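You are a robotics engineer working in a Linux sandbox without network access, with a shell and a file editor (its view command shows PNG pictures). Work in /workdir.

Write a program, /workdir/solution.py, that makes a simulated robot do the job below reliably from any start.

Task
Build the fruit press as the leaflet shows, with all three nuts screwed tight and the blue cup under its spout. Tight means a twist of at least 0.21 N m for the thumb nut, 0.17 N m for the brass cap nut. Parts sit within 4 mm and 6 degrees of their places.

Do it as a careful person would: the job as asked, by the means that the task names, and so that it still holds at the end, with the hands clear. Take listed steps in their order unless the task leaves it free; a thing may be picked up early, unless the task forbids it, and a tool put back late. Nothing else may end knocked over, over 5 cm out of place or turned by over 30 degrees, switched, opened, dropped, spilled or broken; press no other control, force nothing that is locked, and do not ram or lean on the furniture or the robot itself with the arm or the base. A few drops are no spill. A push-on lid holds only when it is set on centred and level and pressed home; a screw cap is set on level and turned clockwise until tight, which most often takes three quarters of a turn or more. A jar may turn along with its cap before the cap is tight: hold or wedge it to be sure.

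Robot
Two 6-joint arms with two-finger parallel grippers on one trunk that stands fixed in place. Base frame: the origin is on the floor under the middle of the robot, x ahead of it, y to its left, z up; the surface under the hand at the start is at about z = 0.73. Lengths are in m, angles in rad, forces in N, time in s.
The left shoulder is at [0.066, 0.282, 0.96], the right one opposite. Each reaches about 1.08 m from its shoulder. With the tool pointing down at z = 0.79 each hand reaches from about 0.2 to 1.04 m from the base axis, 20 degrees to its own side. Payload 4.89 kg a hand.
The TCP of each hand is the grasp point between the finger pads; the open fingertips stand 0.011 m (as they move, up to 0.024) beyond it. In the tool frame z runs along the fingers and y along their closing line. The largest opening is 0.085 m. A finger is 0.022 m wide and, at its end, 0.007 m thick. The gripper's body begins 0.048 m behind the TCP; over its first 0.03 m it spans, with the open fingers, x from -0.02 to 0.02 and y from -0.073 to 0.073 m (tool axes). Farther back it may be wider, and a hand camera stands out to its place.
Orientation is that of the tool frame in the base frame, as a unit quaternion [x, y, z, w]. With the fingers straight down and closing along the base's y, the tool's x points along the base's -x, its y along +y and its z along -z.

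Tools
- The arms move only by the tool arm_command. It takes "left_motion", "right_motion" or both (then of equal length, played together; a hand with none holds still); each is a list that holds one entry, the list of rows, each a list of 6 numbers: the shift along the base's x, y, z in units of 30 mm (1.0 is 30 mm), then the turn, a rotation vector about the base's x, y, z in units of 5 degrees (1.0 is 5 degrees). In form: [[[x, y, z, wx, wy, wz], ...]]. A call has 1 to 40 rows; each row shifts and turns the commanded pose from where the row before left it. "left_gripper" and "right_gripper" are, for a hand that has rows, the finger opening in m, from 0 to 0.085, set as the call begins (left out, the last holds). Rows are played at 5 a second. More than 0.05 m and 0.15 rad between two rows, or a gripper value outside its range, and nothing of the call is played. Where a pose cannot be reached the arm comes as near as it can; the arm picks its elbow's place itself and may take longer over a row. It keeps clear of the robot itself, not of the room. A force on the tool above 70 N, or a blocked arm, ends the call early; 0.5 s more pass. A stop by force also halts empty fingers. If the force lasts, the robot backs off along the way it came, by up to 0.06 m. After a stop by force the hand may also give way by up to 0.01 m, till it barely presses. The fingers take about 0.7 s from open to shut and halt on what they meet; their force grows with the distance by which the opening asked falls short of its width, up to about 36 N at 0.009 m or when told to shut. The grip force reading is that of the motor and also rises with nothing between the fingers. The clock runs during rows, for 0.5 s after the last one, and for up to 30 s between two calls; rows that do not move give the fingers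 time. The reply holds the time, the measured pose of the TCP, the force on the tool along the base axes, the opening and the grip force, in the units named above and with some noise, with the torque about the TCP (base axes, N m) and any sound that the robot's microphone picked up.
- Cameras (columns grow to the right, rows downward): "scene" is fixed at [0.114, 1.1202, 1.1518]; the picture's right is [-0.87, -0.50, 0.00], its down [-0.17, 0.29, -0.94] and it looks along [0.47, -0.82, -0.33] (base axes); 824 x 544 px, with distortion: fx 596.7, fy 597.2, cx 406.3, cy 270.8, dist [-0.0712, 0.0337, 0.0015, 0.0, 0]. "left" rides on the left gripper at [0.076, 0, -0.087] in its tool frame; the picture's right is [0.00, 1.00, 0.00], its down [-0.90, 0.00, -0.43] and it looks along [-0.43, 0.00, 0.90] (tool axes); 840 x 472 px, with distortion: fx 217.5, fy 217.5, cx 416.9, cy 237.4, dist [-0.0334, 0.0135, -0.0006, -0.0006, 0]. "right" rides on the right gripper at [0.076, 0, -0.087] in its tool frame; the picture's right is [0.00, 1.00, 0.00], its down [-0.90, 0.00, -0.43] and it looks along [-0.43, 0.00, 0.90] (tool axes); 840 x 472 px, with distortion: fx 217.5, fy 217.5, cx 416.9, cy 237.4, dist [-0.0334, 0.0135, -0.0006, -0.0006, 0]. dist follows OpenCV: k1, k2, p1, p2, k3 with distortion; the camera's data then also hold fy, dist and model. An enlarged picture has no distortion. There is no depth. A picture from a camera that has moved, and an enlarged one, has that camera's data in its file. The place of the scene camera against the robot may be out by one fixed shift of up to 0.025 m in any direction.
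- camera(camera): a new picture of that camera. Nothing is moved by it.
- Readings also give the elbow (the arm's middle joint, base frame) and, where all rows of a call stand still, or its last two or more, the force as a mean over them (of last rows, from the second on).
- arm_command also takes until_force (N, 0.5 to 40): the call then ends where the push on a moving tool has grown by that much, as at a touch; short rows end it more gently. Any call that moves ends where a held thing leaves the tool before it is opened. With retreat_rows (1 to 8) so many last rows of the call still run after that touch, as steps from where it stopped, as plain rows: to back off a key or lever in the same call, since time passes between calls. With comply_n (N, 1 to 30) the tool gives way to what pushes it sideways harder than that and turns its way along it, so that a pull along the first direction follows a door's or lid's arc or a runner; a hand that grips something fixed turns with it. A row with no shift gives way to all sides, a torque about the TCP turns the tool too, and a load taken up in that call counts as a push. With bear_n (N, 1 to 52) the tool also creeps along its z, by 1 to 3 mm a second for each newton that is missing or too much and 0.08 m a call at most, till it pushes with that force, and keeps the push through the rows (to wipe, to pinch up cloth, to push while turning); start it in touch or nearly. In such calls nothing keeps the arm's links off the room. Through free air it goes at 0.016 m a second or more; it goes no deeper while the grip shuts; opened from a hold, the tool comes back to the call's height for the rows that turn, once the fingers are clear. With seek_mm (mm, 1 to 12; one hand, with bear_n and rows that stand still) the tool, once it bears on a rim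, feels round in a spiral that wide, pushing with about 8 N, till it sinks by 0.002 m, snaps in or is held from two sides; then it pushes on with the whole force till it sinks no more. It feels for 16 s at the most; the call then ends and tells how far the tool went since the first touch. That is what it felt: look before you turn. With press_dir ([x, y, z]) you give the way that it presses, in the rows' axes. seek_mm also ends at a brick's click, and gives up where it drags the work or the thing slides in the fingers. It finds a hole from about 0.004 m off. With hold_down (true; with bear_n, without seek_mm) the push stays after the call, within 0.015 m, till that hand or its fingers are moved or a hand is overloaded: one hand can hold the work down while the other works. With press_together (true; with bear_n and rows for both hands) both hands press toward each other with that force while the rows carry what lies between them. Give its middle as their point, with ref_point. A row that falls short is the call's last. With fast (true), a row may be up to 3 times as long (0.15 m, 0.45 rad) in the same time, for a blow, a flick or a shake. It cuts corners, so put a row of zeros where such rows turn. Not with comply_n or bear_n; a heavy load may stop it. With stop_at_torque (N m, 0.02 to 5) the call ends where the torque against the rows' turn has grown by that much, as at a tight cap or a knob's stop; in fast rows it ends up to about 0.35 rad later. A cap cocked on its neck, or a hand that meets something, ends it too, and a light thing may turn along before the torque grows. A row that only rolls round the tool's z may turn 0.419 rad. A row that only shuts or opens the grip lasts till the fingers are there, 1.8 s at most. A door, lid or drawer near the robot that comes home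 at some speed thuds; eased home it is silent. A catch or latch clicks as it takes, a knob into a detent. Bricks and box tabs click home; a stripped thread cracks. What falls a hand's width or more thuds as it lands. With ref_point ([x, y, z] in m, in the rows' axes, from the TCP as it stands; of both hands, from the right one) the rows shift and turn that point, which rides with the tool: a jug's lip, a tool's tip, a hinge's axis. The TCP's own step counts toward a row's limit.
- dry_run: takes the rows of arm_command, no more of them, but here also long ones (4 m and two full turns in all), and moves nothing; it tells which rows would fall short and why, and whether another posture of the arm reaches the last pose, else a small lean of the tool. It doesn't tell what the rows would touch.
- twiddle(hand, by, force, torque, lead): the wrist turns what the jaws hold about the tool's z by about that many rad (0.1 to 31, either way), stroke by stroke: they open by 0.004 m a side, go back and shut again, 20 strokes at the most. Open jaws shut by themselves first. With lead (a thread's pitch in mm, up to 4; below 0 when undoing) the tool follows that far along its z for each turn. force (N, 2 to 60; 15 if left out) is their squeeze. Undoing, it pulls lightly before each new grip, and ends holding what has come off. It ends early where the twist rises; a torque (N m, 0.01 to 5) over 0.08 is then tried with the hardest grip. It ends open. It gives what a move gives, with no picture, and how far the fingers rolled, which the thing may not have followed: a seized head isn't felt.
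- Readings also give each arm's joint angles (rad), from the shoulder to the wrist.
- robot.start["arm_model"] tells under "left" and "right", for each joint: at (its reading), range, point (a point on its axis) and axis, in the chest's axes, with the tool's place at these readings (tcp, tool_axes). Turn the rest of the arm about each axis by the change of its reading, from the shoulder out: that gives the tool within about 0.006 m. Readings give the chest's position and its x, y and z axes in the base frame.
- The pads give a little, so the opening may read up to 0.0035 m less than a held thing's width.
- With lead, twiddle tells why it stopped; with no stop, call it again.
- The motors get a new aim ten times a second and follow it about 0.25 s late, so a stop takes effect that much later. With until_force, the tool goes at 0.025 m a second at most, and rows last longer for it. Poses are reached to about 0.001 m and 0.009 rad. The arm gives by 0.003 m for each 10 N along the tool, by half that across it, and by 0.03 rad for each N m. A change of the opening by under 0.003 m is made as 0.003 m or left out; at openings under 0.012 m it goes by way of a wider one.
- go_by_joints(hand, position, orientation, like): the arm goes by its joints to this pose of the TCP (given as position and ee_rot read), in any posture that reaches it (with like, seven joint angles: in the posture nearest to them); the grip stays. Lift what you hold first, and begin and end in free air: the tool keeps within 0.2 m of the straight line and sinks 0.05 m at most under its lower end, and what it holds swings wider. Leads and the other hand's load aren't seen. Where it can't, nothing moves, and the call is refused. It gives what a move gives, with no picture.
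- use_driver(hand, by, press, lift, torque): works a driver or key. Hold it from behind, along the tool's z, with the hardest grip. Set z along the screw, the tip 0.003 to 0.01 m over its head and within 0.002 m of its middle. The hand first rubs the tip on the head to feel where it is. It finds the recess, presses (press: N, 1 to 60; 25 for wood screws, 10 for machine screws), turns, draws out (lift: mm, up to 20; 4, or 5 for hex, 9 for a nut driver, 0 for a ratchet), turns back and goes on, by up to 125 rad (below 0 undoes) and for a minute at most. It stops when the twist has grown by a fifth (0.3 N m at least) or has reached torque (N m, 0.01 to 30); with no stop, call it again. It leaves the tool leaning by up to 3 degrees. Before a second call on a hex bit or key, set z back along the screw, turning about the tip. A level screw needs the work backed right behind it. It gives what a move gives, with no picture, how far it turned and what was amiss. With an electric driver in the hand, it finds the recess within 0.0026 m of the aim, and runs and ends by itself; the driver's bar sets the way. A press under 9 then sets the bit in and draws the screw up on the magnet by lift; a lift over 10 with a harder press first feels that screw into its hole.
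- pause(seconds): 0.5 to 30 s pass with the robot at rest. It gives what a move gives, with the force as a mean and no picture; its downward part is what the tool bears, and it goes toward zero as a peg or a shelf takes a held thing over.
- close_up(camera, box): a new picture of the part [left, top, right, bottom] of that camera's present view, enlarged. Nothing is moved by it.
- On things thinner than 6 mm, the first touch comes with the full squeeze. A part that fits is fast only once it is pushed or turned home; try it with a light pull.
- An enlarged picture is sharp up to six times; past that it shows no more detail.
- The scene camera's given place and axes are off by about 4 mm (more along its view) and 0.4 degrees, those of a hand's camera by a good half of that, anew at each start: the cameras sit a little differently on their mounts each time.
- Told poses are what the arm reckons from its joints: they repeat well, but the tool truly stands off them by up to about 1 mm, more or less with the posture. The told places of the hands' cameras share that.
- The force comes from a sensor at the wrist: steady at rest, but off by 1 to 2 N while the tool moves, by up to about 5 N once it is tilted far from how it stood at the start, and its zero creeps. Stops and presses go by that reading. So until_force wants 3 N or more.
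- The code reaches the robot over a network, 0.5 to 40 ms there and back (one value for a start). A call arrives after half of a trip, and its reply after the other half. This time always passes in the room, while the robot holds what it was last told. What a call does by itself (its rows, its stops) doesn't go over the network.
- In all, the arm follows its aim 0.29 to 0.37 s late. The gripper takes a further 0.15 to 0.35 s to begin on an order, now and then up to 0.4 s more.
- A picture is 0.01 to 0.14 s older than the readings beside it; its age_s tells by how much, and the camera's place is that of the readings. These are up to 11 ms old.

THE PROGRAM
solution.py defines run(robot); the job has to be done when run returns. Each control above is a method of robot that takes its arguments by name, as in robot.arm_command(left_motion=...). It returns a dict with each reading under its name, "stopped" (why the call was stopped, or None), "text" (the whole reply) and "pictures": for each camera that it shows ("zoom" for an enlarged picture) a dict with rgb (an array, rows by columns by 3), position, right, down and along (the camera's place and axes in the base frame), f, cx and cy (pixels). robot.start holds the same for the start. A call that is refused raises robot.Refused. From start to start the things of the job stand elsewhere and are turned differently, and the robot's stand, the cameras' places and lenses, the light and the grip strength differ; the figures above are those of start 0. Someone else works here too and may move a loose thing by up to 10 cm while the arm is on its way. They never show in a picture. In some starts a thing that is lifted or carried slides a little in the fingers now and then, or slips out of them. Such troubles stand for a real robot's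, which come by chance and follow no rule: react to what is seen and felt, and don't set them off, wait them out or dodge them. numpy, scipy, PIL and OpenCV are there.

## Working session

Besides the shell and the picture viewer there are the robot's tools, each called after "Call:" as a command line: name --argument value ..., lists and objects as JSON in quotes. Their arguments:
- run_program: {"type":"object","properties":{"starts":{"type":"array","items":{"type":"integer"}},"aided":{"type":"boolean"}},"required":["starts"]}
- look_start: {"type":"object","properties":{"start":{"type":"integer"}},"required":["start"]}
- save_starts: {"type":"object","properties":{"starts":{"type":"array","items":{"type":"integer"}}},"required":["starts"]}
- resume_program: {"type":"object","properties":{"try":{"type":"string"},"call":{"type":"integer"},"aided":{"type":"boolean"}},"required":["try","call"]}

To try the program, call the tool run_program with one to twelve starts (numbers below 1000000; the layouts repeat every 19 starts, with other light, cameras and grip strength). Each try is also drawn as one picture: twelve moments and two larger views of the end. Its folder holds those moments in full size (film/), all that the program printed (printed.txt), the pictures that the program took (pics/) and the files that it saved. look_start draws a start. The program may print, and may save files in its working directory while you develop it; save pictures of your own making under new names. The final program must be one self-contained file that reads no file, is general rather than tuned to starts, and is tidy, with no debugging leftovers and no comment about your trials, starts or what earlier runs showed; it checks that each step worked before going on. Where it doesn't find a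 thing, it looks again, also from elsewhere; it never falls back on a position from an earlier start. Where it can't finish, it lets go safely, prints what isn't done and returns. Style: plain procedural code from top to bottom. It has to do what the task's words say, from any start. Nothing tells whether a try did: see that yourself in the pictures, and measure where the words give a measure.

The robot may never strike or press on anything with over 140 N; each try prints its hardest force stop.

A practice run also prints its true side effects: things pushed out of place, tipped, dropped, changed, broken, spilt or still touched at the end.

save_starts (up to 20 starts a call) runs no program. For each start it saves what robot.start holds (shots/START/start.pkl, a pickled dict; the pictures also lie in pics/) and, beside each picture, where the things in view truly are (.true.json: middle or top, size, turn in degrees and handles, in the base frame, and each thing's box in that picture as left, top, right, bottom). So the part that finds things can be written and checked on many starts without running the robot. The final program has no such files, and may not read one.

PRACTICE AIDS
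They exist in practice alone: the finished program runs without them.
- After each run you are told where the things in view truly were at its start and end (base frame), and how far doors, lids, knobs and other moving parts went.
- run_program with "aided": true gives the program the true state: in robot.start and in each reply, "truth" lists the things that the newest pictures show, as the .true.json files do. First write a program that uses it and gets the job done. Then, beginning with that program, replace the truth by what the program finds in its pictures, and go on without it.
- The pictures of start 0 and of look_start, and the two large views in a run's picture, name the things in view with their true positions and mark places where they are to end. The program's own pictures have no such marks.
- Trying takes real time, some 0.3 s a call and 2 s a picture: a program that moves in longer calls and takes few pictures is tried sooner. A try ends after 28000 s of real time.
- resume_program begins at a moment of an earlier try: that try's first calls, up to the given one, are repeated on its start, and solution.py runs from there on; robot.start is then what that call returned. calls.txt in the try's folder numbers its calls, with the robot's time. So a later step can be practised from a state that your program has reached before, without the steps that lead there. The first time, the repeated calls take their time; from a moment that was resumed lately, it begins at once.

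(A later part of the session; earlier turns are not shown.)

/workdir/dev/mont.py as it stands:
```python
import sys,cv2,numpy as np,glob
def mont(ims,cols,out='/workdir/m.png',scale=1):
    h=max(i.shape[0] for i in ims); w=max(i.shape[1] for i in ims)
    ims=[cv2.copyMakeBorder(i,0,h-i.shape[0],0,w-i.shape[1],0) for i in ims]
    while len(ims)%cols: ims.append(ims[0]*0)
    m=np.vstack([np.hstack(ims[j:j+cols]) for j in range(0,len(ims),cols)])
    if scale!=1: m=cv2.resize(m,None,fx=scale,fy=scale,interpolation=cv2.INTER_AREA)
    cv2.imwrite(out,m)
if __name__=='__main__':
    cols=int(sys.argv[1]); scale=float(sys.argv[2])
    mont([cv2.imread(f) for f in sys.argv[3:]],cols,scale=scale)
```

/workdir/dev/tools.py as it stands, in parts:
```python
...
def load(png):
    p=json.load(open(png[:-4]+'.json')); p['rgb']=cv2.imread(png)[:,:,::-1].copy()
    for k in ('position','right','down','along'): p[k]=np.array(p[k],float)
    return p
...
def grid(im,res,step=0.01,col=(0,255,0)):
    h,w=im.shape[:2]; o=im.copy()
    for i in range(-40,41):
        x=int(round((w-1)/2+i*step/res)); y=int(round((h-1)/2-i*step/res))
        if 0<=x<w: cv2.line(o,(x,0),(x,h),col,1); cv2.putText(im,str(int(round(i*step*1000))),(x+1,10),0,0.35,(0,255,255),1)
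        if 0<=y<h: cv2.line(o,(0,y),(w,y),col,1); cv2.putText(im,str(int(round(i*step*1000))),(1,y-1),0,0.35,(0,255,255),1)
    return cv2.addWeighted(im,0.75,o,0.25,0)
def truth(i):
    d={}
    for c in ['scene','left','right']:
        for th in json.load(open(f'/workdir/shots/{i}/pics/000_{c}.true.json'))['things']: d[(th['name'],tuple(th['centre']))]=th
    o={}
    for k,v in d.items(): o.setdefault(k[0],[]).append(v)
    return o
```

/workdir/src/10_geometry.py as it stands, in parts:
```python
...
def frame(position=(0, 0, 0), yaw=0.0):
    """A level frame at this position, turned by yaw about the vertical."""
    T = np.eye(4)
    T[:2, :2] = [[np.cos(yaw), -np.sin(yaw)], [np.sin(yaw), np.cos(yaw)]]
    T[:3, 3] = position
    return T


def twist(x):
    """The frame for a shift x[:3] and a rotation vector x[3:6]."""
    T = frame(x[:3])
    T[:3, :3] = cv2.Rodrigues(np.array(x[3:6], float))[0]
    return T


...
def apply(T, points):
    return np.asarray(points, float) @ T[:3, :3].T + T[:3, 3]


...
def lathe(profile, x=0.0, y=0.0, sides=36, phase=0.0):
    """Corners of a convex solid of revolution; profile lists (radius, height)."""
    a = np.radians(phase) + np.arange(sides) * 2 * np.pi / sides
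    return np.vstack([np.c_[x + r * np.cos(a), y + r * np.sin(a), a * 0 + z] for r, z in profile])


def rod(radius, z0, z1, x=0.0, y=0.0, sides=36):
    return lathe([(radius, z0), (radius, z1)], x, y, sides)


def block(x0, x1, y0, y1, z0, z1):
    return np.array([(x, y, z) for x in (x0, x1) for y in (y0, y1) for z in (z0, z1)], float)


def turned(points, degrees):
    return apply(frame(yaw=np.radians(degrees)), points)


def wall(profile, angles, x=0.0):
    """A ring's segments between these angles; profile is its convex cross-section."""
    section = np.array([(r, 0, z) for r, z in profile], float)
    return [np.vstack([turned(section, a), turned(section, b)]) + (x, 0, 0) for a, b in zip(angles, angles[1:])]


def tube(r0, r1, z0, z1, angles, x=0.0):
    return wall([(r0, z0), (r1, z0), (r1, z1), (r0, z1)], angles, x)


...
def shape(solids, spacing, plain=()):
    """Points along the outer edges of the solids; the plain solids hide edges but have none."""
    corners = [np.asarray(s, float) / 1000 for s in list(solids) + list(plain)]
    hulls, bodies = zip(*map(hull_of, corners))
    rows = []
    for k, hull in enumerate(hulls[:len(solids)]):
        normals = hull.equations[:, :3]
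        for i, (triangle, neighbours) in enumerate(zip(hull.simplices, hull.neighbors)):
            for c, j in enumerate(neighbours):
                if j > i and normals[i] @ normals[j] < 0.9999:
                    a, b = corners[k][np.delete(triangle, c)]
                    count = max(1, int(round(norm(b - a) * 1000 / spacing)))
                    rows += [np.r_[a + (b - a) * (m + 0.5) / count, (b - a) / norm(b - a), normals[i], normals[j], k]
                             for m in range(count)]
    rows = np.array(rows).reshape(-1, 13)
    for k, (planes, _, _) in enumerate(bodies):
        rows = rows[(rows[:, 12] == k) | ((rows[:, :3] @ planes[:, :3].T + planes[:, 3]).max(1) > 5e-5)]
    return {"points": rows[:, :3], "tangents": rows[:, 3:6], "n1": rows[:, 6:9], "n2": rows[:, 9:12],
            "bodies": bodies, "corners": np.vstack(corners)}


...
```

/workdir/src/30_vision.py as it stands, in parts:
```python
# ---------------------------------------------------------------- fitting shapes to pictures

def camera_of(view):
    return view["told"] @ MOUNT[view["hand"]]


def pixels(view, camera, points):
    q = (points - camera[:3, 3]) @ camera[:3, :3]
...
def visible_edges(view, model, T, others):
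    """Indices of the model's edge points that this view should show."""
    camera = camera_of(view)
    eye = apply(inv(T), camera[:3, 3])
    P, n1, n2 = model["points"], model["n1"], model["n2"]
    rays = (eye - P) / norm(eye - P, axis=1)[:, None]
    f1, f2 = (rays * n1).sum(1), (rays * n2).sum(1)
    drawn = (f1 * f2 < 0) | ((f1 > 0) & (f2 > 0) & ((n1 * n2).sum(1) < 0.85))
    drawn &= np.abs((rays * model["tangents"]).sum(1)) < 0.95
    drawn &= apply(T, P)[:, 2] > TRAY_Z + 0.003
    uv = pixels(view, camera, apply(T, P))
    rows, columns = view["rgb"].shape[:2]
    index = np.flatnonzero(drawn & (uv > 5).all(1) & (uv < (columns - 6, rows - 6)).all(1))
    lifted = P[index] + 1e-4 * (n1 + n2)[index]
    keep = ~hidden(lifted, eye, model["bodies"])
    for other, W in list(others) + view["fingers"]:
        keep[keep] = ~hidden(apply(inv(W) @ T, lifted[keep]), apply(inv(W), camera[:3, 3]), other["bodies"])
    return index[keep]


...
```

```bash
cd /workdir; R=$(ls -d runs/* | tail -1); cat $R/log.txt | tr -s ' ' | sed 's/, / /g; s/ 0\.0 / /'
```

```text
move left [0.62 0.2 1.05] err [-0.4 0.3 -0.3] [0. 0. 0.] None [] 1.7 1.04
c [0.25 0. 0. 0. 0. 0. ] p [ 0.2 0.1 -0.3] [0. 0. 0.] [0.148 0.244 1.534 1.778 1.571 0.15]
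c [0.5 0. 0. 0. 0. 0. ] p [ 0.2 0.1 -0.3] [0. 0. 0.] [0.148 0.244 1.534 1.778 1.571 0.15]
c [0.75 0. 0. 0. 0. 0. ] p [ 0.2 0.1 -0.3] [0. 0. 0.] [0.148 0.244 1.534 1.778 1.571 0.15]
c [1. 0. 0. 0. 0. 0.] p [ 1.6 -0.3 -0.4] [0. 0. 0.] [0.15 0.248 1.531 1.778 1.571 0.15]
c [1.25 0. 0. 0. 0. 0. ] p [ 1.5 -0.3 -0.3] [0. 0. 0.] [0.15 0.248 1.531 1.778 1.571 0.15]
c [1.5 0. 0. 0. 0. 0. ] p [ 1.5 -0.3 -0.3] [0. 0. 0.] [0.15 0.248 1.531 1.778 1.571 0.15]
c [1.75 0. 0. 0. 0. 0. ] p [ 1.5 -0.3 -0.3] [0. 0. 0.] [0.15 0.248 1.531 1.778 1.571 0.15]
c [2. 0. 0. 0. 0. 0.] p [ 1.5 -0.3 -0.3] [0. 0. 0.] [0.15 0.248 1.531 1.778 1.571 0.15]
c [2.25 0. 0. 0. 0. 0. ] p [ 2.5 0.2 -0.1] [0. 0. 0.] [0.148 0.25 1.529 1.777 1.571 0.148]
c [2.5 0. 0. 0. 0. 0. ] p [ 2.4 0.2 -0.1] [0. 0. 0.] [0.148 0.25 1.529 1.777 1.571 0.148]
c [2.75 0. 0. 0. 0. 0. ] p [ 2.4 0.2 -0.1] [0. 0. 0.] [0.148 0.25 1.529 1.777 1.571 0.148]
c [3. 0. 0. 0. 0. 0.] p [ 2.4 0.2 -0.1] [0. 0. 0.] [0.148 0.25 1.529 1.777 1.571 0.148]
c [3.25 0. 0. 0. 0. 0. ] p [ 2.4 0.2 -0.1] [0. 0. 0.] [0.148 0.25 1.529 1.777 1.571 0.148]
c [3.5 0. 0. 0. 0. 0. ] p [ 2.4 0.2 -0.1] [0. 0. 0.] [0.148 0.25 1.529 1.777 1.571 0.148]
c [3.25 0. 0. 0. 0. 0. ] p [ 2.4 0.2 -0.1] [0. 0. 0.] [0.148 0.25 1.529 1.777 1.571 0.148]
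c [3. 0. 0. 0. 0. 0.] p [ 2.4 0.2 -0.1] [0. 0. 0.] [0.148 0.25 1.529 1.777 1.571 0.148]
c [2.75 0. 0. 0. 0. 0. ] p [ 2.4 0.2 -0.1] [0. 0. 0.] [0.148 0.25 1.529 1.777 1.571 0.148]
c [2.5 0. 0. 0. 0. 0. ] p [ 2.4 0.2 -0.1] [0. 0. 0.] [0.148 0.25 1.529 1.777 1.571 0.148]
c [2.25 0. 0. 0. 0. 0. ] p [ 2.5 0.2 -0.1] [0. 0. 0.] [0.148 0.25 1.529 1.777 1.571 0.148]
c [2. 0. 0. 0. 0. 0.] p [ 2.4 0.2 -0.1] [0. 0. 0.] [0.148 0.25 1.529 1.777 1.571 0.148]
c [1.75 0. 0. 0. 0. 0. ] p [ 1.6 -0.4 -0.4] [0. 0. 0.] [0.15 0.248 1.531 1.778 1.571 0.15]
c [1.5 0. 0. 0. 0. 0. ] p [ 1.6 -0.4 -0.4] [0. 0. 0.] [0.15 0.248 1.531 1.778 1.571 0.15]
c [1.5 0.25 0. 0. 0. 0. ] p [ 1.6 -0.4 -0.4] [0. 0. 0.] [0.15 0.248 1.531 1.778 1.571 0.15]
c [1.5 0.5 0. 0. 0. 0. ] p [ 1.6 -0.4 -0.4] [0. 0. 0.] [0.15 0.248 1.531 1.778 1.571 0.15]
c [1.5 0.75 0. 0. 0. 0. ] p [ 1.3 0.7 -0.2] [0. 0. 0.] [0.148 0.246 1.532 1.778 1.571 0.148]
c [1.5 1. 0. 0. 0. 0. ] p [ 1.3 0.7 -0.2] [0. 0. 0.] [0.148 0.246 1.532 1.778 1.571 0.148]
c [1.5 1.25 0. 0. 0. 0. ] p [ 1.3 0.7 -0.2] [0. 0. 0.] [0.148 0.246 1.532 1.778 1.571 0.148]
c [1.5 1.5 0. 0. 0. 0. ] p [ 1.3 0.7 -0.2] [0. 0. 0.] [0.148 0.246 1.532 1.778 1.571 0.148]
c [1.5 1.75 0. 0. 0. 0. ] p [ 2.1 0.9 -0.2] [0. 0. 0.] [0.147 0.248 1.531 1.778 1.571 0.148]
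c [1.5 2. 0. 0. 0. 0. ] p [ 2. 0.8 -0.1] [0. 0. 0.] [0.147 0.248 1.531 1.778 1.571 0.148]
c [1.5 2.25 0. 0. 0. 0. ] p [ 1.7 2. -0.1] [0. 0. 0.] [0.145 0.246 1.532 1.778 1.571 0.147]
c [1.5 2.5 0. 0. 0. 0. ] p [ 1.7 2. -0.1] [0. 0. 0.] [0.147 0.246 1.532 1.778 1.571 0.147]
c [1.5 2.75 0. 0. 0. 0. ] p [ 1.7 2. -0.1] [0. 0. 0.] [0.147 0.246 1.532 1.778 1.571 0.147]
c [1.5 3. 0. 0. 0. 0. ] p [ 1.7 2. -0.1] [0. 0. 0.] [0.147 0.246 1.532 1.778 1.571 0.147]
c [1.5 3. 0. 0. 0. 0.15] p [ 1.7 2. -0.1] [0. 0. 0.] [0.147 0.246 1.532 1.778 1.571 0.147]
c [1.5 3. 0. 0. 0. 0.3] p [ 1.7 2. -0.1] [0. 0. 0.] [0.147 0.246 1.532 1.778 1.571 0.147]
c [1.5 3. 0. 0. 0. 0.45] p [ 1.7 2. -0.1] [0. 0. 8.] [0.147 0.246 1.532 1.778 1.571 0.155]
c [1.5 3. 0. 0. 0. 0.6] p [ 1.7 1.9 -0.1] [0. 0. 8.] [0.147 0.246 1.532 1.778 1.571 0.155]
c [1.5 3. 0. 0. 0. 0.75] p [ 1.7 1.9 -0.1] [0. 0. 8.] [0.147 0.246 1.532 1.778 1.571 0.155]
c [1.5 3. 0. 0. 0. 0.9] p [ 1.7 2. -0.1] [ 0. 0. 18.] [0.147 0.246 1.532 1.778 1.571 0.164]
c [1.5 3. 0. 0. 0. 1.05] p [ 1.7 1.9 -0.1] [ 0. 0. 18.] [0.147 0.246 1.532 1.778 1.571 0.164]
c [1.5 3. 0. 0. 0. 1.2] p [ 1.7 1.9 -0.1] [ 0. 0. 18.] [0.147 0.246 1.532 1.778 1.571 0.164]
c [1.5 3. 0. 0. 0.15 1.2 ] p [ 1.7 1.9 -0.1] [ 0. 0. 18.] [0.147 0.246 1.532 1.778 1.571 0.164]
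c [1.5 3. 0. 0. 0.3 1.2] p [ 1.7 1.9 -0.1] [ 0. 0. 18.] [0.147 0.246 1.532 1.778 1.571 0.164]
c [1.5 3. 0. 0. 0.45 1.2 ] p [ 1.8 2. -0.1] [-4. 8. 18.] [0.143 0.25 1.527 1.768 1.566 0.162]
c [1.5 3. 0. 0. 0.6 1.2] p [ 1.8 2. -0.1] [-4. 6. 18.] [0.143 0.25 1.527 1.768 1.566 0.162]
c [1.5 3. 0. 0. 0.75 1.2 ] p [ 1.8 2. -0.1] [-4. 6. 18.] [0.143 0.25 1.527 1.768 1.566 0.162]
c [1.5 3. 0. 0. 0.9 1.2] p [2. 1.9 0. ] [ 0. 20. 18.] [0.145 0.257 1.515 1.752 1.569 0.162]
c [1.5 3. 0. 0. 1.05 1.2 ] p [ 1.9 2. -0.1] [ 0. 20. 18.] [0.145 0.257 1.515 1.751 1.569 0.162]
c [1.5 3. 0. 0. 1.2 1.2] p [1.9 2. 0. ] [ 0. 20. 18.] [0.145 0.257 1.515 1.751 1.569 0.162]
far
c [1.75 3. 0. 0. 1.2 1.2 ] p [1.9 1.9 0.5] [ 0. 20. 18.] [0.145 0.255 1.515 1.751 1.569 0.162]
c [2. 3. 0. 0. 1.2 1.2] p [ 2.5 2.5 -0.1] [ 0. 20. 18.] [0.143 0.257 1.513 1.751 1.569 0.162]
c [2.25 3. 0. 0. 1.2 1.2 ] p [2.1 2.4 0.4] [ 0. 20. 18.] [0.143 0.255 1.513 1.749 1.569 0.162]
c [2.5 3. 0. 0. 1.2 1.2] p [ 2.3 2.3 -0.2] [ 0. 20. 18.] [0.143 0.257 1.513 1.751 1.569 0.162]
c [2.5 3. 0. 0. 1.2 1.2] p [ 2.7 2.4 -0.2] [ 0. 20. 18.] [0.143 0.257 1.513 1.751 1.569 0.161]
c [2.5 3. 0. 0. 1.2 1.2] p [ 2.7 2.2 -0.3] [ 0. 20. 18.] [0.143 0.257 1.513 1.751 1.569 0.162]
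c [2.5 3. 0. 0. 1.2 1.2] p [ 2.5 2. -0.2] [ 0. 20. 18.] [0.145 0.257 1.513 1.751 1.569 0.162]
c [ 2.5 3. -2. 0. 1.2 1.2] p [ 2.4 2.2 -2.1] [ 0. 20. 18.] [0.145 0.258 1.517 1.756 1.569 0.162]
c [ 2.5 3. -4. 0. 1.2 1.2] p [ 2.2 2.2 -4. ] [ 0. 20. 18.] [0.145 0.258 1.522 1.759 1.569 0.162]
c [ 2.5 3. -6. 0. 1.2 1.2] p [ 2.3 1.9 -6. ] [ 0. 20. 18.] [0.145 0.26 1.525 1.765 1.569 0.162]
comply
c [ 2.75 3. -6. 0. 1.2 1.2 ] p [ 2.3 1.9 -5.9] [ 0. 20. 18.] [0.145 0.258 1.525 1.765 1.569 0.162]
c [ 3. 3. -6. 0. 1.2 1.2] p [ 2.3 1.9 -5.9] [ 0. 20. 18.] [0.145 0.258 1.525 1.765 1.569 0.162]
c [ 3.25 3. -6. 0. 1.2 1.2 ] p [ 3.2 2.3 -5.9] [ 0. 20. 18.] [0.143 0.26 1.524 1.765 1.569 0.161]
c [ 3.5 3. -6. 0. 1.2 1.2] p [ 3.2 2.3 -5.9] [ 0. 20. 18.] [0.143 0.26 1.524 1.765 1.569 0.161]
c [ 3.75 3. -6. 0. 1.2 1.2 ] p [ 3.2 2.3 -5.9] [ 0. 20. 18.] [0.143 0.26 1.524 1.765 1.569 0.161]
until
c [ 4. 3. -6. 0. 1.2 1.2] p [ 3.2 2.3 -5.9] [ 0. 20. 18.] [0.143 0.26 1.524 1.765 1.569 0.161]
c [ 4.25 3. -6. 0. 1.2 1.2 ] p [ 3.2 2.3 -5.9] [ 0. 20. 18.] [0.143 0.26 1.524 1.765 1.569 0.161]
c [ 4.5 3. -6. 0. 1.2 1.2] p [ 4.2 2.1 -5.7] [ 0. 20. 18.] [0.143 0.264 1.52 1.763 1.569 0.162]
c [ 4.75 3. -6. 0. 1.2 1.2 ] p [ 4.2 2.2 -5.7] [ 0. 20. 18.] [0.143 0.264 1.52 1.763 1.569 0.162]
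c [ 5. 3. -6. 0. 1.2 1.2] p [ 4.2 2.2 -5.7] [ 0. 20. 18.] [0.143 0.264 1.52 1.763 1.569 0.162]
```

```bash
cd /workdir; python3 - <<'E'
import sys; sys.path.insert(0,'/workdir/dev')
from eng import *
from scipy.optimize import least_squares
d=pickle.load(open('dev/D17.pkl','rb'))[54]; im=d['rgb'].astype(float)
R,G,B=im[...,0],im[...,1],im[...,2]
# panel corners -> rectangle
src=np.float32([[1158-840,1022-950],[1597-840,990-950],[1606-840+3,1298-950],[1137-840,1323-950]])
g=cv2.cvtColor(d['rgb'],cv2.COLOR_RGB2GRAY)
src=np.float32([[318,72],[757,40],[0,0],[297,373]])
# plate outline fit through a homography
red=((R>1.8*G)&(R>25)).astype(np.uint8); red[330:]=0; red[:,:340]=0
n,l,st,_=cv2.connectedComponentsWithStats(cv2.morphologyEx(red,cv2.MORPH_CLOSE,np.ones((5,5))))
big=np.isin(l,[k for k in range(1,n) if st[k,4]>500]).astype(np.uint8)
hull=cv2.convexHull(cv2.findNonZero(big)); m=np.zeros_like(big); cv2.fillConvexPoly(m,hull,1)
c=max(cv2.findContours(m,0,cv2.CHAIN_APPROX_NONE)[0],key=len)[:,0].astype(float)
H0=cv2.getPerspectiveTransform(np.float32([[400,126],[672,116],[681,302],[392,316]]),np.float32([[-128,90],[128,90],[128,-90],[-128,-90]]))
def ap(h,p): q=np.c_[p,np.ones(len(p))]@np.r_[h,1].reshape(3,3).T; return q[:,:2]/q[:,2:]
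def res(h):
    q=np.abs(ap(h,c))-[127.5-29,89.5-29]; return norm(np.maximum(q,0),axis=1)+np.minimum(q.max(1),0)-29
s=least_squares(res,H0.ravel()[:8],loss='soft_l1',x_scale='jac'); print(np.std(s.fun))
H=np.r_[s.x,1].reshape(3,3); K=np.array([[3,0,480],[0,-3,480],[0,0,1.]])
o=cv2.warpPerspective(d['rgb'][:,:,::-1],K@H,(961,961),flags=cv2.INTER_CUBIC)
blue=((o[...,0]>1.35*o[...,2].astype(float))&(o[...,0]>25)); ys,xs=np.nonzero(blue[:260,300:660]); print('x',(np.percentile(xs,[.3,99.7])+300-480)/3,'y',(480-np.percentile(ys,[.1,99.9]))/3)
cv2.imwrite('m.png',grid(np.clip(255*(o/255.)**.6,0,255).astype(np.uint8),1/3000,0.01)[:620,200:761])
E
```

```text
0.32408374436772847
x [-28.  28.] y [152.66666667 100.33333333]
```

View /workdir/m.png

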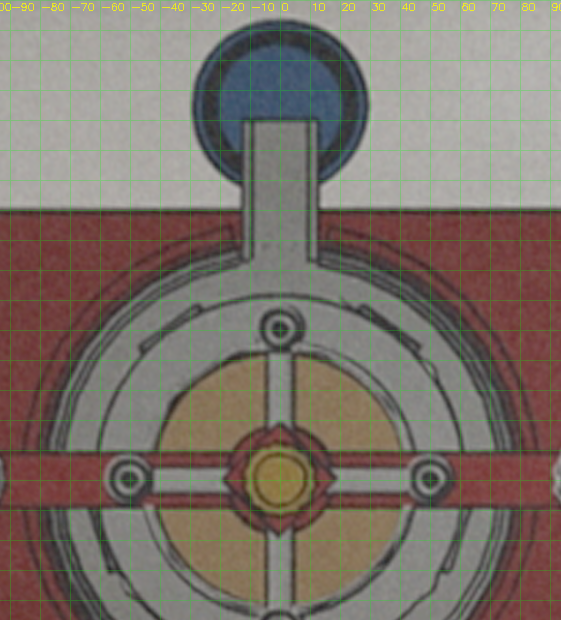

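```bash
cd /workdir; cat > src/00_head.py <<'E'
"""Builds the fruit press in the leaflet's order, finding every part with the hand cameras.

Poses are 4 x 4 frames in the base frame (m, rad). A part's frame has its origin under its middle; the stand's x runs
along its posts and its -y through the gap for the spout."""
from functools import lru_cache

import cv2
import numpy as np
from numpy.linalg import inv, norm
from scipy.spatial import ConvexHull
from scipy.spatial.transform import Rotation

HANDS = ("left", "right")
SIDE = {"left": 1, "right": -1}
OPEN = 0.085

STATE = {"table": 0.73}  # the robot, its last reply and the table's height
AIM = {}                 # hand: the commanded pose
BASE = {}                # hand: the point where the arm's base axis meets its shoulder's height
LENS = {}                # hand: the camera's wide picture, for its lens data
CAMERA = {}              # hand: the camera's told pose in the tool frame
MOUNT = {}               # hand: the calibrated correction to that pose
WORLD = {}               # name: pose of each part that is not in a hand
HELD = {}                # hand: (name, pose in the tool frame)


class Setback(Exception):
    """A step did not work out and may be tried again."""


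E
cat > src/20_parts.py <<'E'

# ---------------------------------------------------------------- the parts

POST_X, POST_TOP, STUD_TOP, PLATE_TOP = 106, 200, 232, 69
PAN_FLOOR, SLOT_FLOOR, SLOT_RADIUS = 3, 4, 49.4
CUP_OUT = 125
TRAY_TOP = 0.005


def arc(count, start=0, end=360):
    return np.linspace(start, end, count + 1)


def stand_shape():
    solids = [np.vstack([rod(29, 57, PLATE_TOP, x, y, 24) for x in (-98.5, 98.5) for y in (-60.5, 60.5)])]
    solids += tube(78, 86.3, PLATE_TOP, 79.5, arc(28, -79, 259))
    for x in (-POST_X, POST_X):
        solids += [rod(12, PLATE_TOP, 78, x), rod(8, 78, POST_TOP, x), rod(3.9, POST_TOP, 226, x, sides=16),
                   lathe([(3.2, 226), (3.2, STUD_TOP - 1), (2.2, STUD_TOP)], x, sides=16)]
    return shape(solids, 5)


def pan_shape():
    solids = wall([(73.5, 0), (76.5, 0), (78, 22), (75.3, 22)], arc(26, -80.5, 260.5))
    solids += [block(x - 1.3, x + 1.3, -119.7, -76, 0, 12) for x in (-11.1, 11.1)]
    solids += [turned(block(-12, 12, 60.2, 66.3, PAN_FLOOR, 12), 72 * k) for k in range(5)]
    return shape(solids, 4, [rod(73, 0, PAN_FLOOR), block(-9.7, 9.7, -119.7, -74, 0, PAN_FLOOR)])


def floor_shape():
    k = 1 / np.cos(np.pi / 10)
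    solids = wall([(54.2 * k, 0), (59.9 * k, 0), (59.9 * k, 21), (56 * k, 21), (54.2 * k, 17)], arc(10))
    solids.append(lathe([(44.7 * k, 0), (44.7 * k, 19.5), (43.7 * k, 21)], sides=10))
    dividers = [turned(np.array([(x, y * s, z) for x, y in ((47, 0.8), (56, 4)) for s in (-1, 1) for z in (0, 20.5)]), a)
                for a in range(0, 360, 36)]
    return shape(solids, 4, dividers + [lathe([(55 * k, 0), (55 * k, SLOT_FLOOR)], sides=10)])


def bar_shape():
    solids = [block(-96, 96, -9, 9, 2, 17.6), rod(17.9, 0, 28), rod(7.2, 28, 68.5, sides=24), rod(11, 68.5, 72.5),
              lathe([(7.5, 72.5), (7.5, 86.3), (5.3, 88.2)], sides=4), rod(2.8, 88.2, 100, sides=16)]
    for x in (-POST_X, POST_X):
        solids += tube(4.6, 13.9, 0, 20.3, arc(24), x)
    return shape(solids, 3)


def wheel_shape():
    ball = lathe([(3.7, 0.4), (8, 4.8), (8, 12.2), (3.7, 16.4)], 50, sides=12)
    spoke = rod(4.4, 14, 44, sides=12)[:, ::-1] + (0, 0, 8.4)
    return shape(tube(8.1, 18.9, 0, 16.5, arc(4)) + [turned(s, 90 * k) for k in range(4) for s in (ball, spoke)], 3)


def part(model, colour, level, symmetry):
    """level: height (mm) of the outline that is searched for; symmetry: equal turns in a circle, 0 if round."""
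    return dict(model, colour=colour, level=level / 1000, symmetry=symmetry)


PARTS = {
    "stand": part(stand_shape(), "red", PLATE_TOP, 2),
    "cup": part(shape(wall([(25, 0), (28.9, 54), (25.7, 54), (22, 0)], arc(36)), 4, [rod(23, 0, 3)]), "blue", 54, 0),
    "pan": part(pan_shape(), "grey", 22, 1),
    "floor": part(floor_shape(), "dark", 21, 10),
    "stave": part(shape([block(-12, 12, -4.5, 4.5, 0, 88)], 3), "wood", 88, 2),
    "hoop": part(shape(wall([(57, 0), (61.4, 0), (61.4, 20), (45.4, 20), (45.4, 17)], arc(48)), 4), "grey", 20, 0),
    "plunger": part(shape([rod(42.5, 0, 16), lathe([(16, 16), (16, 88), (14, 90)]), rod(11.9, 90, 91)], 4),
                    "wood", 16, 0),
    "crossbar": part(bar_shape(), "red", 19, 2),
    "thumb nut": part(shape([lathe([(13.6, 5.5), (13.6, 18.5), (12, 20.5)]), rod(8, 0, 5.5)], 2), "dark", 18, 0),
    "handwheel": part(wheel_shape(), "red or dark", 14, 4),
    "cap nut": part(shape([lathe([(12, 0), (12, 16.5), (8.5, 20.7)])], 2), "brass", 16, 0),
}
HOLDER = shape([block(-15.5, 15.5, -8, 8, 0, 22)], 4)


def kind_of(name):
    return name.rstrip(" 0123456789")


def model_of(name):
    return HOLDER if kind_of(name) == "holder" else PARTS[kind_of(name)]


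def scenery(*without):
    return [(model_of(name), T) for name, T in WORLD.items() if name not in without]


def fingertip(width):
    """How far the fingertips stand beyond the TCP at this opening."""
    return np.sqrt(0.05715 ** 2 - (width / 2 - 0.0052) ** 2) - 0.0326


@lru_cache(None)
def hand_shape(width_mm):
    """The gripper with its camera, in the tool frame."""
    half, tip = width_mm / 2, fingertip(width_mm / 1000) * 1000
    elbow = 64 + half * 0.28
    finger = [block(-11, 11, half, half + 7, tip - 38, tip), block(-11, 11, half + 6, half + 13, tip - 42, tip - 6),
              np.vstack([block(-19, 19, half, half + 29, tip - 52, tip - 41), block(-19, 19, 5, elbow, -98, tip - 85)])]
    body = np.vstack([block(-19, 19, -18, 18, -60, -48), block(-19, 19, -42, 42, -105, -78)])
    return shape([], 1, finger + [f * (1, -1, 1) for f in finger] + [body, rod(39, -200, -97, sides=12),
                                                                   block(-54, -30, -25, 25, -128, -81)])


CAMERA_BODY = shape([], 1, [block(59, 100, -25, 25, -118, -78)])

E
python3 - <<'E'
s=open('/workdir/src/30_vision.py').read()
s=s.replace('''    drawn &= apply(T, P)[:, 2] > TRAY_Z + 0.003
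''','''    drawn &= apply(T, P)[:, 2] > STATE["table"] + TRAY_TOP + 0.003
''')
s=s.replace('''# ---------------------------------------------------------------- fitting shapes to pictures

''','''
# ---------------------------------------------------------------- fitting shapes to pictures

NUDGES = [twist(1e-5 * axis) for axis in np.eye(6)]


''')
open('/workdir/src/30_vision.py','w').write(s)
E
cat > src/35_search.py <<'E'

# ---------------------------------------------------------------- searching pictures for parts

def coloured(rgb, colour):
    """How well each pixel has this colour, from 0 to 1."""
    r, g, b = np.moveaxis(np.log(rgb + 6.0), -1, 0)
    warm, yellow = r - g, g - b

    def above(value, limit, softness):
        return np.clip((value - limit) / softness + 0.5, 0, 1)

    grey = above(0.27, np.abs(warm), 0.1) * above(0.3, np.abs(yellow), 0.1)
    dark = grey * above(np.log(0.6 * np.percentile(rgb.max(-1), 90) + 6), np.maximum(r, b), 0.25)
    red = above(warm, 0.62, 0.15)
    return {"red": red, "dark": dark, "red or dark": np.maximum(red, dark), "grey": grey * (1 - 0.7 * dark),
            "blue": above(b - r, 0.45, 0.2), "brass": above(yellow, 1.0, 0.3) * (1 - red),
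            "wood": above(r - b, 0.35, 0.15) * (1 - red)}[colour]


def top_view(view, middle, z, radius, cell):
    """The picture as it would lie on the level z; rows run along y and columns along x."""
    steps = np.arange(-int(radius / cell), int(radius / cell) + 1) * cell
    x, y = np.meshgrid(middle[0] + steps, middle[1] + steps)
    uv = pixels(view, camera_of(view), np.stack([x, y, x * 0 + z], -1)).astype(np.float32)
    rgb = cv2.remap(cv2.GaussianBlur(view["rgb"].astype(np.float32), (0, 0), 0.7), uv, None, cv2.INTER_LINEAR,
                    borderMode=cv2.BORDER_REPLICATE)
    return rgb, x, y, (uv > 0).all(-1) & (uv < view["rgb"].shape[1::-1]).all(-1)


def edge_field(rgb):
    """Edge directions as doubled angles, with a strength that saturates."""
    smooth = cv2.GaussianBlur(rgb, (0, 0), 0.8)
    gx, gy = (cv2.Sobel(smooth, -1, dx, 1 - dx) / (8 * smooth.mean(2, keepdims=True) + 480) for dx in (1, 0))
    c, s = (gx * gx - gy * gy).sum(2), 2 * (gx * gy).sum(2)
    strength = np.hypot(c, s) + 0.025 ** 2
    return c / strength, s / strength


def outline_template(model, rest, level, yaw, cell):
    """The outline and the filled section of a part at this level, as correlation kernels."""
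    T = frame(yaw=yaw) @ rest
    P, t = apply(T, model["points"]), model["tangents"] @ T[:3, :3].T
    upward = (model["n1"] + model["n2"]) @ T[2, :3] > -0.01
    keep = (np.abs(P[:, 2] - level) < 0.0045) & (np.abs(t[:, 2]) < 0.3) & upward
    half = int(np.abs(P[keep, :2]).max() / cell) + 3
    column, row = (np.round(P[keep, :2] / cell).astype(int) + half).T
    angle = 2 * np.arctan2(t[keep, 0], -t[keep, 1])
    kernels = np.zeros((3, 2 * half + 1, 2 * half + 1), np.float32)
    np.add.at(kernels[0], (row, column), np.cos(angle) / keep.sum())
    np.add.at(kernels[1], (row, column), np.sin(angle) / keep.sum())
    for corners in model["solids"]:
        Q = apply(T, corners)
        if abs(Q[:, 2].max() - level) < 0.0045:
            cv2.fillConvexPoly(kernels[2], cv2.convexHull(np.round(Q[:, :2] / cell).astype(np.int32) + half), 1)
    kernels[2] /= kernels[2].sum()
    return kernels


def search(view, model, middle, radius, foot, count, rest=np.eye(4), level=None, symmetry=None):
    """The likeliest poses of a part that rests on the height foot, within radius of middle."""
    level = model["level"] if level is None else level
    symmetry = model["symmetry"] if symmetry is None else symmetry
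    size = norm(apply(rest, model["corners"])[:, :2], axis=1).max()
    cell = 0.001 if size < 0.03 else 0.0015 if size < 0.07 else 0.002
    rgb, x, y, seen = top_view(view, middle, foot + level, radius + size, cell)
    fields = [f * seen for f in edge_field(rgb) + (coloured(rgb, model["colour"]).astype(np.float32),)]
    turns = int(2 * np.pi / symmetry * size / cell / 2.5) + 1 if symmetry else 1
    best, best_yaw = np.full(x.shape, -1.0), np.zeros(x.shape)
    for yaw in np.arange(turns) * 2 * np.pi / max(symmetry, 1) / turns:
        c, s, fill = (cv2.filter2D(f, -1, k, borderType=cv2.BORDER_CONSTANT)
                      for f, k in zip(fields, outline_template(model, rest, level, yaw, cell)))
        value = (c + s + 0.2) * np.clip(fill / 0.7, 0, 1)
        best_yaw[value > best] = yaw
        best = np.maximum(best, value)
    best[np.hypot(x - middle[0], y - middle[1]) > radius] = -1
    found = []
    while len(found) < count and best.max() > 0.3:
        at = np.unravel_index(best.argmax(), best.shape)
        found.append((frame((x[at], y[at], foot), best_yaw[at]) @ rest, best[at]))
        best[np.hypot(x - x[at], y - y[at]) < max(0.012, size / 4)] = -1
    return found

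E
sed -i 's/"bodies": bodies, "corners": np.vstack(corners)}/"bodies": bodies, "solids": corners, "corners": np.vstack(corners)}/' src/10_geometry.py
cat > dev/eng.py <<'E'
import sys; sys.path.insert(0,'/workdir/dev')
from tools import *
for f in sorted(glob.glob('/workdir/src/[0-8]*.py')): exec(compile(open(f).read(),f,'exec'))
MOUNT.update({'left':np.eye(4),'right':np.eye(4)})
def note(*a): print(*a)
def mkview(p,hand=None):
    v=dict(p); T=np.eye(4); T[:3,:3]=Rotation.from_matrix(np.c_[p['right'],p['down'],p['along']]).as_matrix(); T[:3,3]=p['position']
    v['told']=T; v['blurred']={}; v['fingers']=[]
    if hand: v['hand']=hand
    return v
exec(open('/workdir/dev/draw.py').read())
E
cat > dev/draw.py <<'E'
def overlay(v,things,others=(),sc=1,gain=0.7,crop=True):
    im=np.clip(255*(v['rgb'][:,:,::-1]/255.)**gain,0,255).astype(np.uint8)
    im=cv2.resize(im,None,fx=sc,fy=sc,interpolation=cv2.INTER_CUBIC); al=[np.zeros((0,2))]
    for k,(m,T) in enumerate(things):
        idx=visible_edges(v,m,T,list(others)+things[:k]+things[k+1:])
        uv=(pixels(v,camera_of(v),apply(T,m['points'][idx]))+0.5)*sc-0.5; al.append(uv)
        for u in uv: cv2.circle(im,(int(u[0]*8),int(u[1]*8)),7,(0,255,0),-1,cv2.LINE_AA,3)
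    al=np.vstack(al)
    if crop and len(al):
        a=np.maximum(al.min(0)-20,0).astype(int); b=(al.max(0)+20).astype(int); im=im[a[1]:b[1],a[0]:b[0]]
    return im
def sidecut(v,T,half,z0,z1,res=1e-4,gain=0.7):
    c=camera_of(v); d=T[:3,3]-c[:3,3]; e=np.array([-d[1],d[0],0]); e/=norm(e)
    U,V=np.meshgrid(np.arange(-half,half+1e-9,res),np.arange(z1,z0-1e-9,-res))
    P=T[:3,3]+U[...,None]*e+V[...,None]*np.array([0,0,1.])
    m=pixels(v,c,P).astype(np.float32)
    im=cv2.remap(v['rgb'][:,:,::-1],m,None,cv2.INTER_CUBIC)
    return np.clip(255*(im/255.)**gain,0,255).astype(np.uint8)
E
cat > dev/t_search.py <<'E'
from eng import *
import time
for i in range(19):
    t=truth(i); out=[]
    vl=mkview(load(f'/workdir/shots/{i}/pics/000_left.png'),'left'); vr=mkview(load(f'/workdir/shots/{i}/pics/000_right.png'),'right')
    c=np.array(t['fruit press stand'][0]['centre'][:2]); t0=time.time()
    for k,n in (('stand','fruit press stand'),('cup','tasting cup'),('pan','juice pan'),('floor','basket floor'),('hoop','basket hoop'),('plunger','press plunger')):
        f=search(vl,PARTS[k],c+(0,0 if k=='stand' else 0.3),0.25,0.73 if k=='stand' else 0.735,2)
        out.append(k[:4]+' '+' '.join('%.0f/%.2f'%(norm(T[:2,3]-t[n][0]['centre'][:2])*1000,s) for T,s in f))
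    for k,n in (('crossbar',2),('handwheel',2),('thumb nut',3),('cap nut',2),('stave',11)):
        f=search(vr,PARTS[k],c+(0,-0.3),0.25,0.735,n)
        out.append(k[:5]+' '+' '.join('%.2f'%s for T,s in f[-3:]))
    print(i,' | '.join(out),round(time.time()-t0,1))
E
cd dev; python3 t_search.py
```

```text
0 stan 2/0.99 43/0.69 | cup 5/0.47 | pan 24/0.87 178/0.70 | floo 5/0.96 19/0.74 | hoop 2/1.05 14/0.94 | plun 1/0.84 12/0.69 | cross 1.01 0.55 | handw 0.40 0.38 | thumb 1.07 0.90 0.67 | cap n  | stave 0.80 0.78 0.77 7.2
1 stan 3/1.02 42/0.63 | cup 0/0.99 12/0.44 | pan 19/0.90 34/0.70 | floo 2/1.01 18/0.78 | hoop 3/1.02 16/0.82 | plun 4/0.71 15/0.60 | cross 0.49 0.45 | handw 0.49 0.46 | thumb 1.11 1.08 0.74 | cap n  | stave 0.76 0.74 0.74 7.0
2 stan 4/1.01 49/0.71 | cup 4/1.08 16/0.59 | pan 18/0.86 184/0.74 | floo 5/1.00 22/0.74 | hoop 5/0.98 18/0.76 | plun 14/0.79 2/0.64 | cross 0.72 0.51 | handw 0.47 0.45 | thumb 1.02 0.94 0.68 | cap n  | stave 0.66 0.66 0.65 7.2
3 stan 0/0.92 39/0.70 | cup 4/0.61 16/0.48 | pan 23/0.83 200/0.75 | floo 2/0.93 19/0.62 | hoop 3/1.02 17/0.92 | plun 1/0.82 13/0.69 | cross 0.96 0.46 | handw 0.45 0.38 | thumb 0.99 0.98 0.66 | cap n  | stave 0.74 0.72 0.72 7.2
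4 stan 3/1.00 62/0.62 | cup 9/0.96 20/0.57 | pan 25/0.86 184/0.80 | floo 7/0.99 24/0.73 | hoop 5/1.00 21/0.87 | plun 7/0.62 17/0.52 | cross 0.92 0.54 | handw 0.51 0.48 | thumb 1.08 1.04 0.67 | cap n  | stave 0.80 0.79 0.79 7.0
5 stan 2/1.01 44/0.67 | cup 7/0.75 18/0.36 | pan 20/0.73 201/0.69 | floo 5/0.97 22/0.68 | hoop 5/0.99 14/0.78 | plun 6/0.87 17/0.63 | cross 0.96 0.54 | handw 0.51 0.46 | thumb 1.07 1.00 0.65 | cap n  | stave 0.83 0.83 0.82 7.1
6 stan 2/1.06 40/0.73 | cup 1/0.88 13/0.42 | pan 201/0.76 33/0.76 | floo 1/0.98 18/0.70 | hoop 1/1.04 19/0.82 | plun 1/0.73 11/0.56 | cross 0.95 0.56 | handw 0.61 0.51 | thumb 1.12 0.96 0.65 | cap n  | stave 0.85 0.85 0.85 7.4
7 stan 2/1.07 49/0.70 | cup 3/1.15 14/0.58 | pan 18/0.87 205/0.72 | floo 4/1.01 21/0.73 | hoop 4/1.01 20/0.82 | plun 10/0.76 20/0.55 | cross 0.91 0.48 | handw 0.39 0.38 | thumb 1.08 0.91 0.74 | cap n  | stave 0.82 0.82 0.80 7.4
8 stan 3/1.04 44/0.71 | cup 3/1.11 14/0.67 | pan 21/0.88 203/0.78 | floo 2/0.97 21/0.67 | hoop 3/1.02 17/0.89 | plun 3/0.89 15/0.66 | cross 0.94 0.48 | handw 0.53 0.42 | thumb 1.01 0.88 0.69 | cap n  | stave 0.69 0.68 0.66 6.9
9 stan 3/0.78 53/0.64 | cup  | pan 193/0.70 18/0.69 | floo 188/0.59 202/0.57 | hoop 7/1.10 17/0.85 | plun 4/1.00 12/0.75 | cross 1.03 0.54 | handw 0.59 0.47 | thumb 1.15 0.80 0.72 | cap n  | stave 0.79 0.78 0.78 6.8
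10 stan 3/0.99 65/0.62 | cup 4/0.55 9/0.34 | pan 23/0.87 179/0.70 | floo 2/1.00 18/0.70 | hoop 1/1.01 15/0.86 | plun 1/0.94 13/0.71 | cross 0.91 0.42 | handw 0.49 0.34 | thumb 0.98 0.92 0.70 | cap n  | stave 0.73 0.72 0.72 7.1
11 stan 0/1.02 37/0.67 | cup 2/0.85 10/0.38 | pan 174/0.72 197/0.69 | floo 2/0.97 16/0.70 | hoop 0/1.01 17/0.81 | plun 5/0.79 122/0.59 | cross 0.95 0.52 | handw 0.43 0.40 | thumb 0.89 0.89 0.69 | cap n  | stave 0.80 0.80 0.80 7.1
12 stan 3/1.01 40/0.66 | cup 7/0.61 5/0.39 | pan 23/0.86 201/0.72 | floo 2/0.99 21/0.69 | hoop 3/0.95 17/0.76 | plun 4/0.89 15/0.67 | cross 1.00 0.55 | handw 0.56 0.48 | thumb 1.11 1.09 0.63 | cap n  | stave 0.81 0.81 0.80 7.0
13 stan 4/1.04 39/0.70 | cup 3/0.85 12/0.41 | pan 15/0.78 200/0.74 | floo 8/0.95 14/0.65 | hoop 7/1.01 10/0.82 | plun 5/0.88 11/0.69 | cross 0.93 0.43 | handw 0.55 0.35 | thumb 0.98 0.85 0.72 | cap n  | stave 0.74 0.71 0.71 7.1
14 stan 3/0.85 54/0.68 | cup 4/0.63 15/0.31 | pan 31/0.85 179/0.79 | floo 4/0.98 15/0.71 | hoop 4/1.04 13/0.99 | plun 5/0.87 13/0.66 | cross 0.96 0.54 | handw 0.53 0.40 | thumb 0.95 0.76 0.74 | cap n  | stave 0.84 0.84 0.83 7.0
15 stan 4/1.01 48/0.66 | cup 4/1.00 8/0.47 | pan 196/0.81 19/0.79 | floo 6/0.95 13/0.66 | hoop 6/1.05 12/0.87 | plun 5/0.76 10/0.63 | cross 0.99 0.54 | handw 0.46 0.45 | thumb 1.16 1.13 0.64 | cap n  | stave 0.81 0.80 0.80 7.2
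16 stan 2/1.07 34/0.74 | cup 7/0.66 | pan 21/0.84 178/0.76 | floo 6/1.00 22/0.72 | hoop 4/1.02 22/0.82 | plun 2/0.84 14/0.64 | cross 0.94 0.51 | handw 0.57 0.54 | thumb 1.11 0.95 0.74 | cap n  | stave 0.80 0.79 0.79 7.2
17 stan 2/1.06 40/0.70 | cup 2/1.07 11/0.41 | pan 21/0.87 180/0.75 | floo 4/0.99 14/0.74 | hoop 3/1.03 13/0.84 | plun 3/0.87 15/0.65 | cross 1.01 0.48 | handw 0.56 0.48 | thumb 0.92 0.91 0.72 | cap n  | stave 0.71 0.69 0.69 7.1
18 stan 2/1.04 42/0.67 | cup 4/0.41 | pan 20/0.89 204/0.72 | floo 3/0.89 19/0.64 | hoop 3/1.04 16/0.94 | plun 2/0.89 14/0.73 | cross 0.99 0.49 | handw 0.47 0.41 | thumb 0.96 0.91 0.67 | cap n  | stave 0.77 0.76 0.75 7.3/workdir/src/35_search.py:55: RuntimeWarning: invalid value encountered in divide
  kernels[2] /= kernels[2].sum()
```

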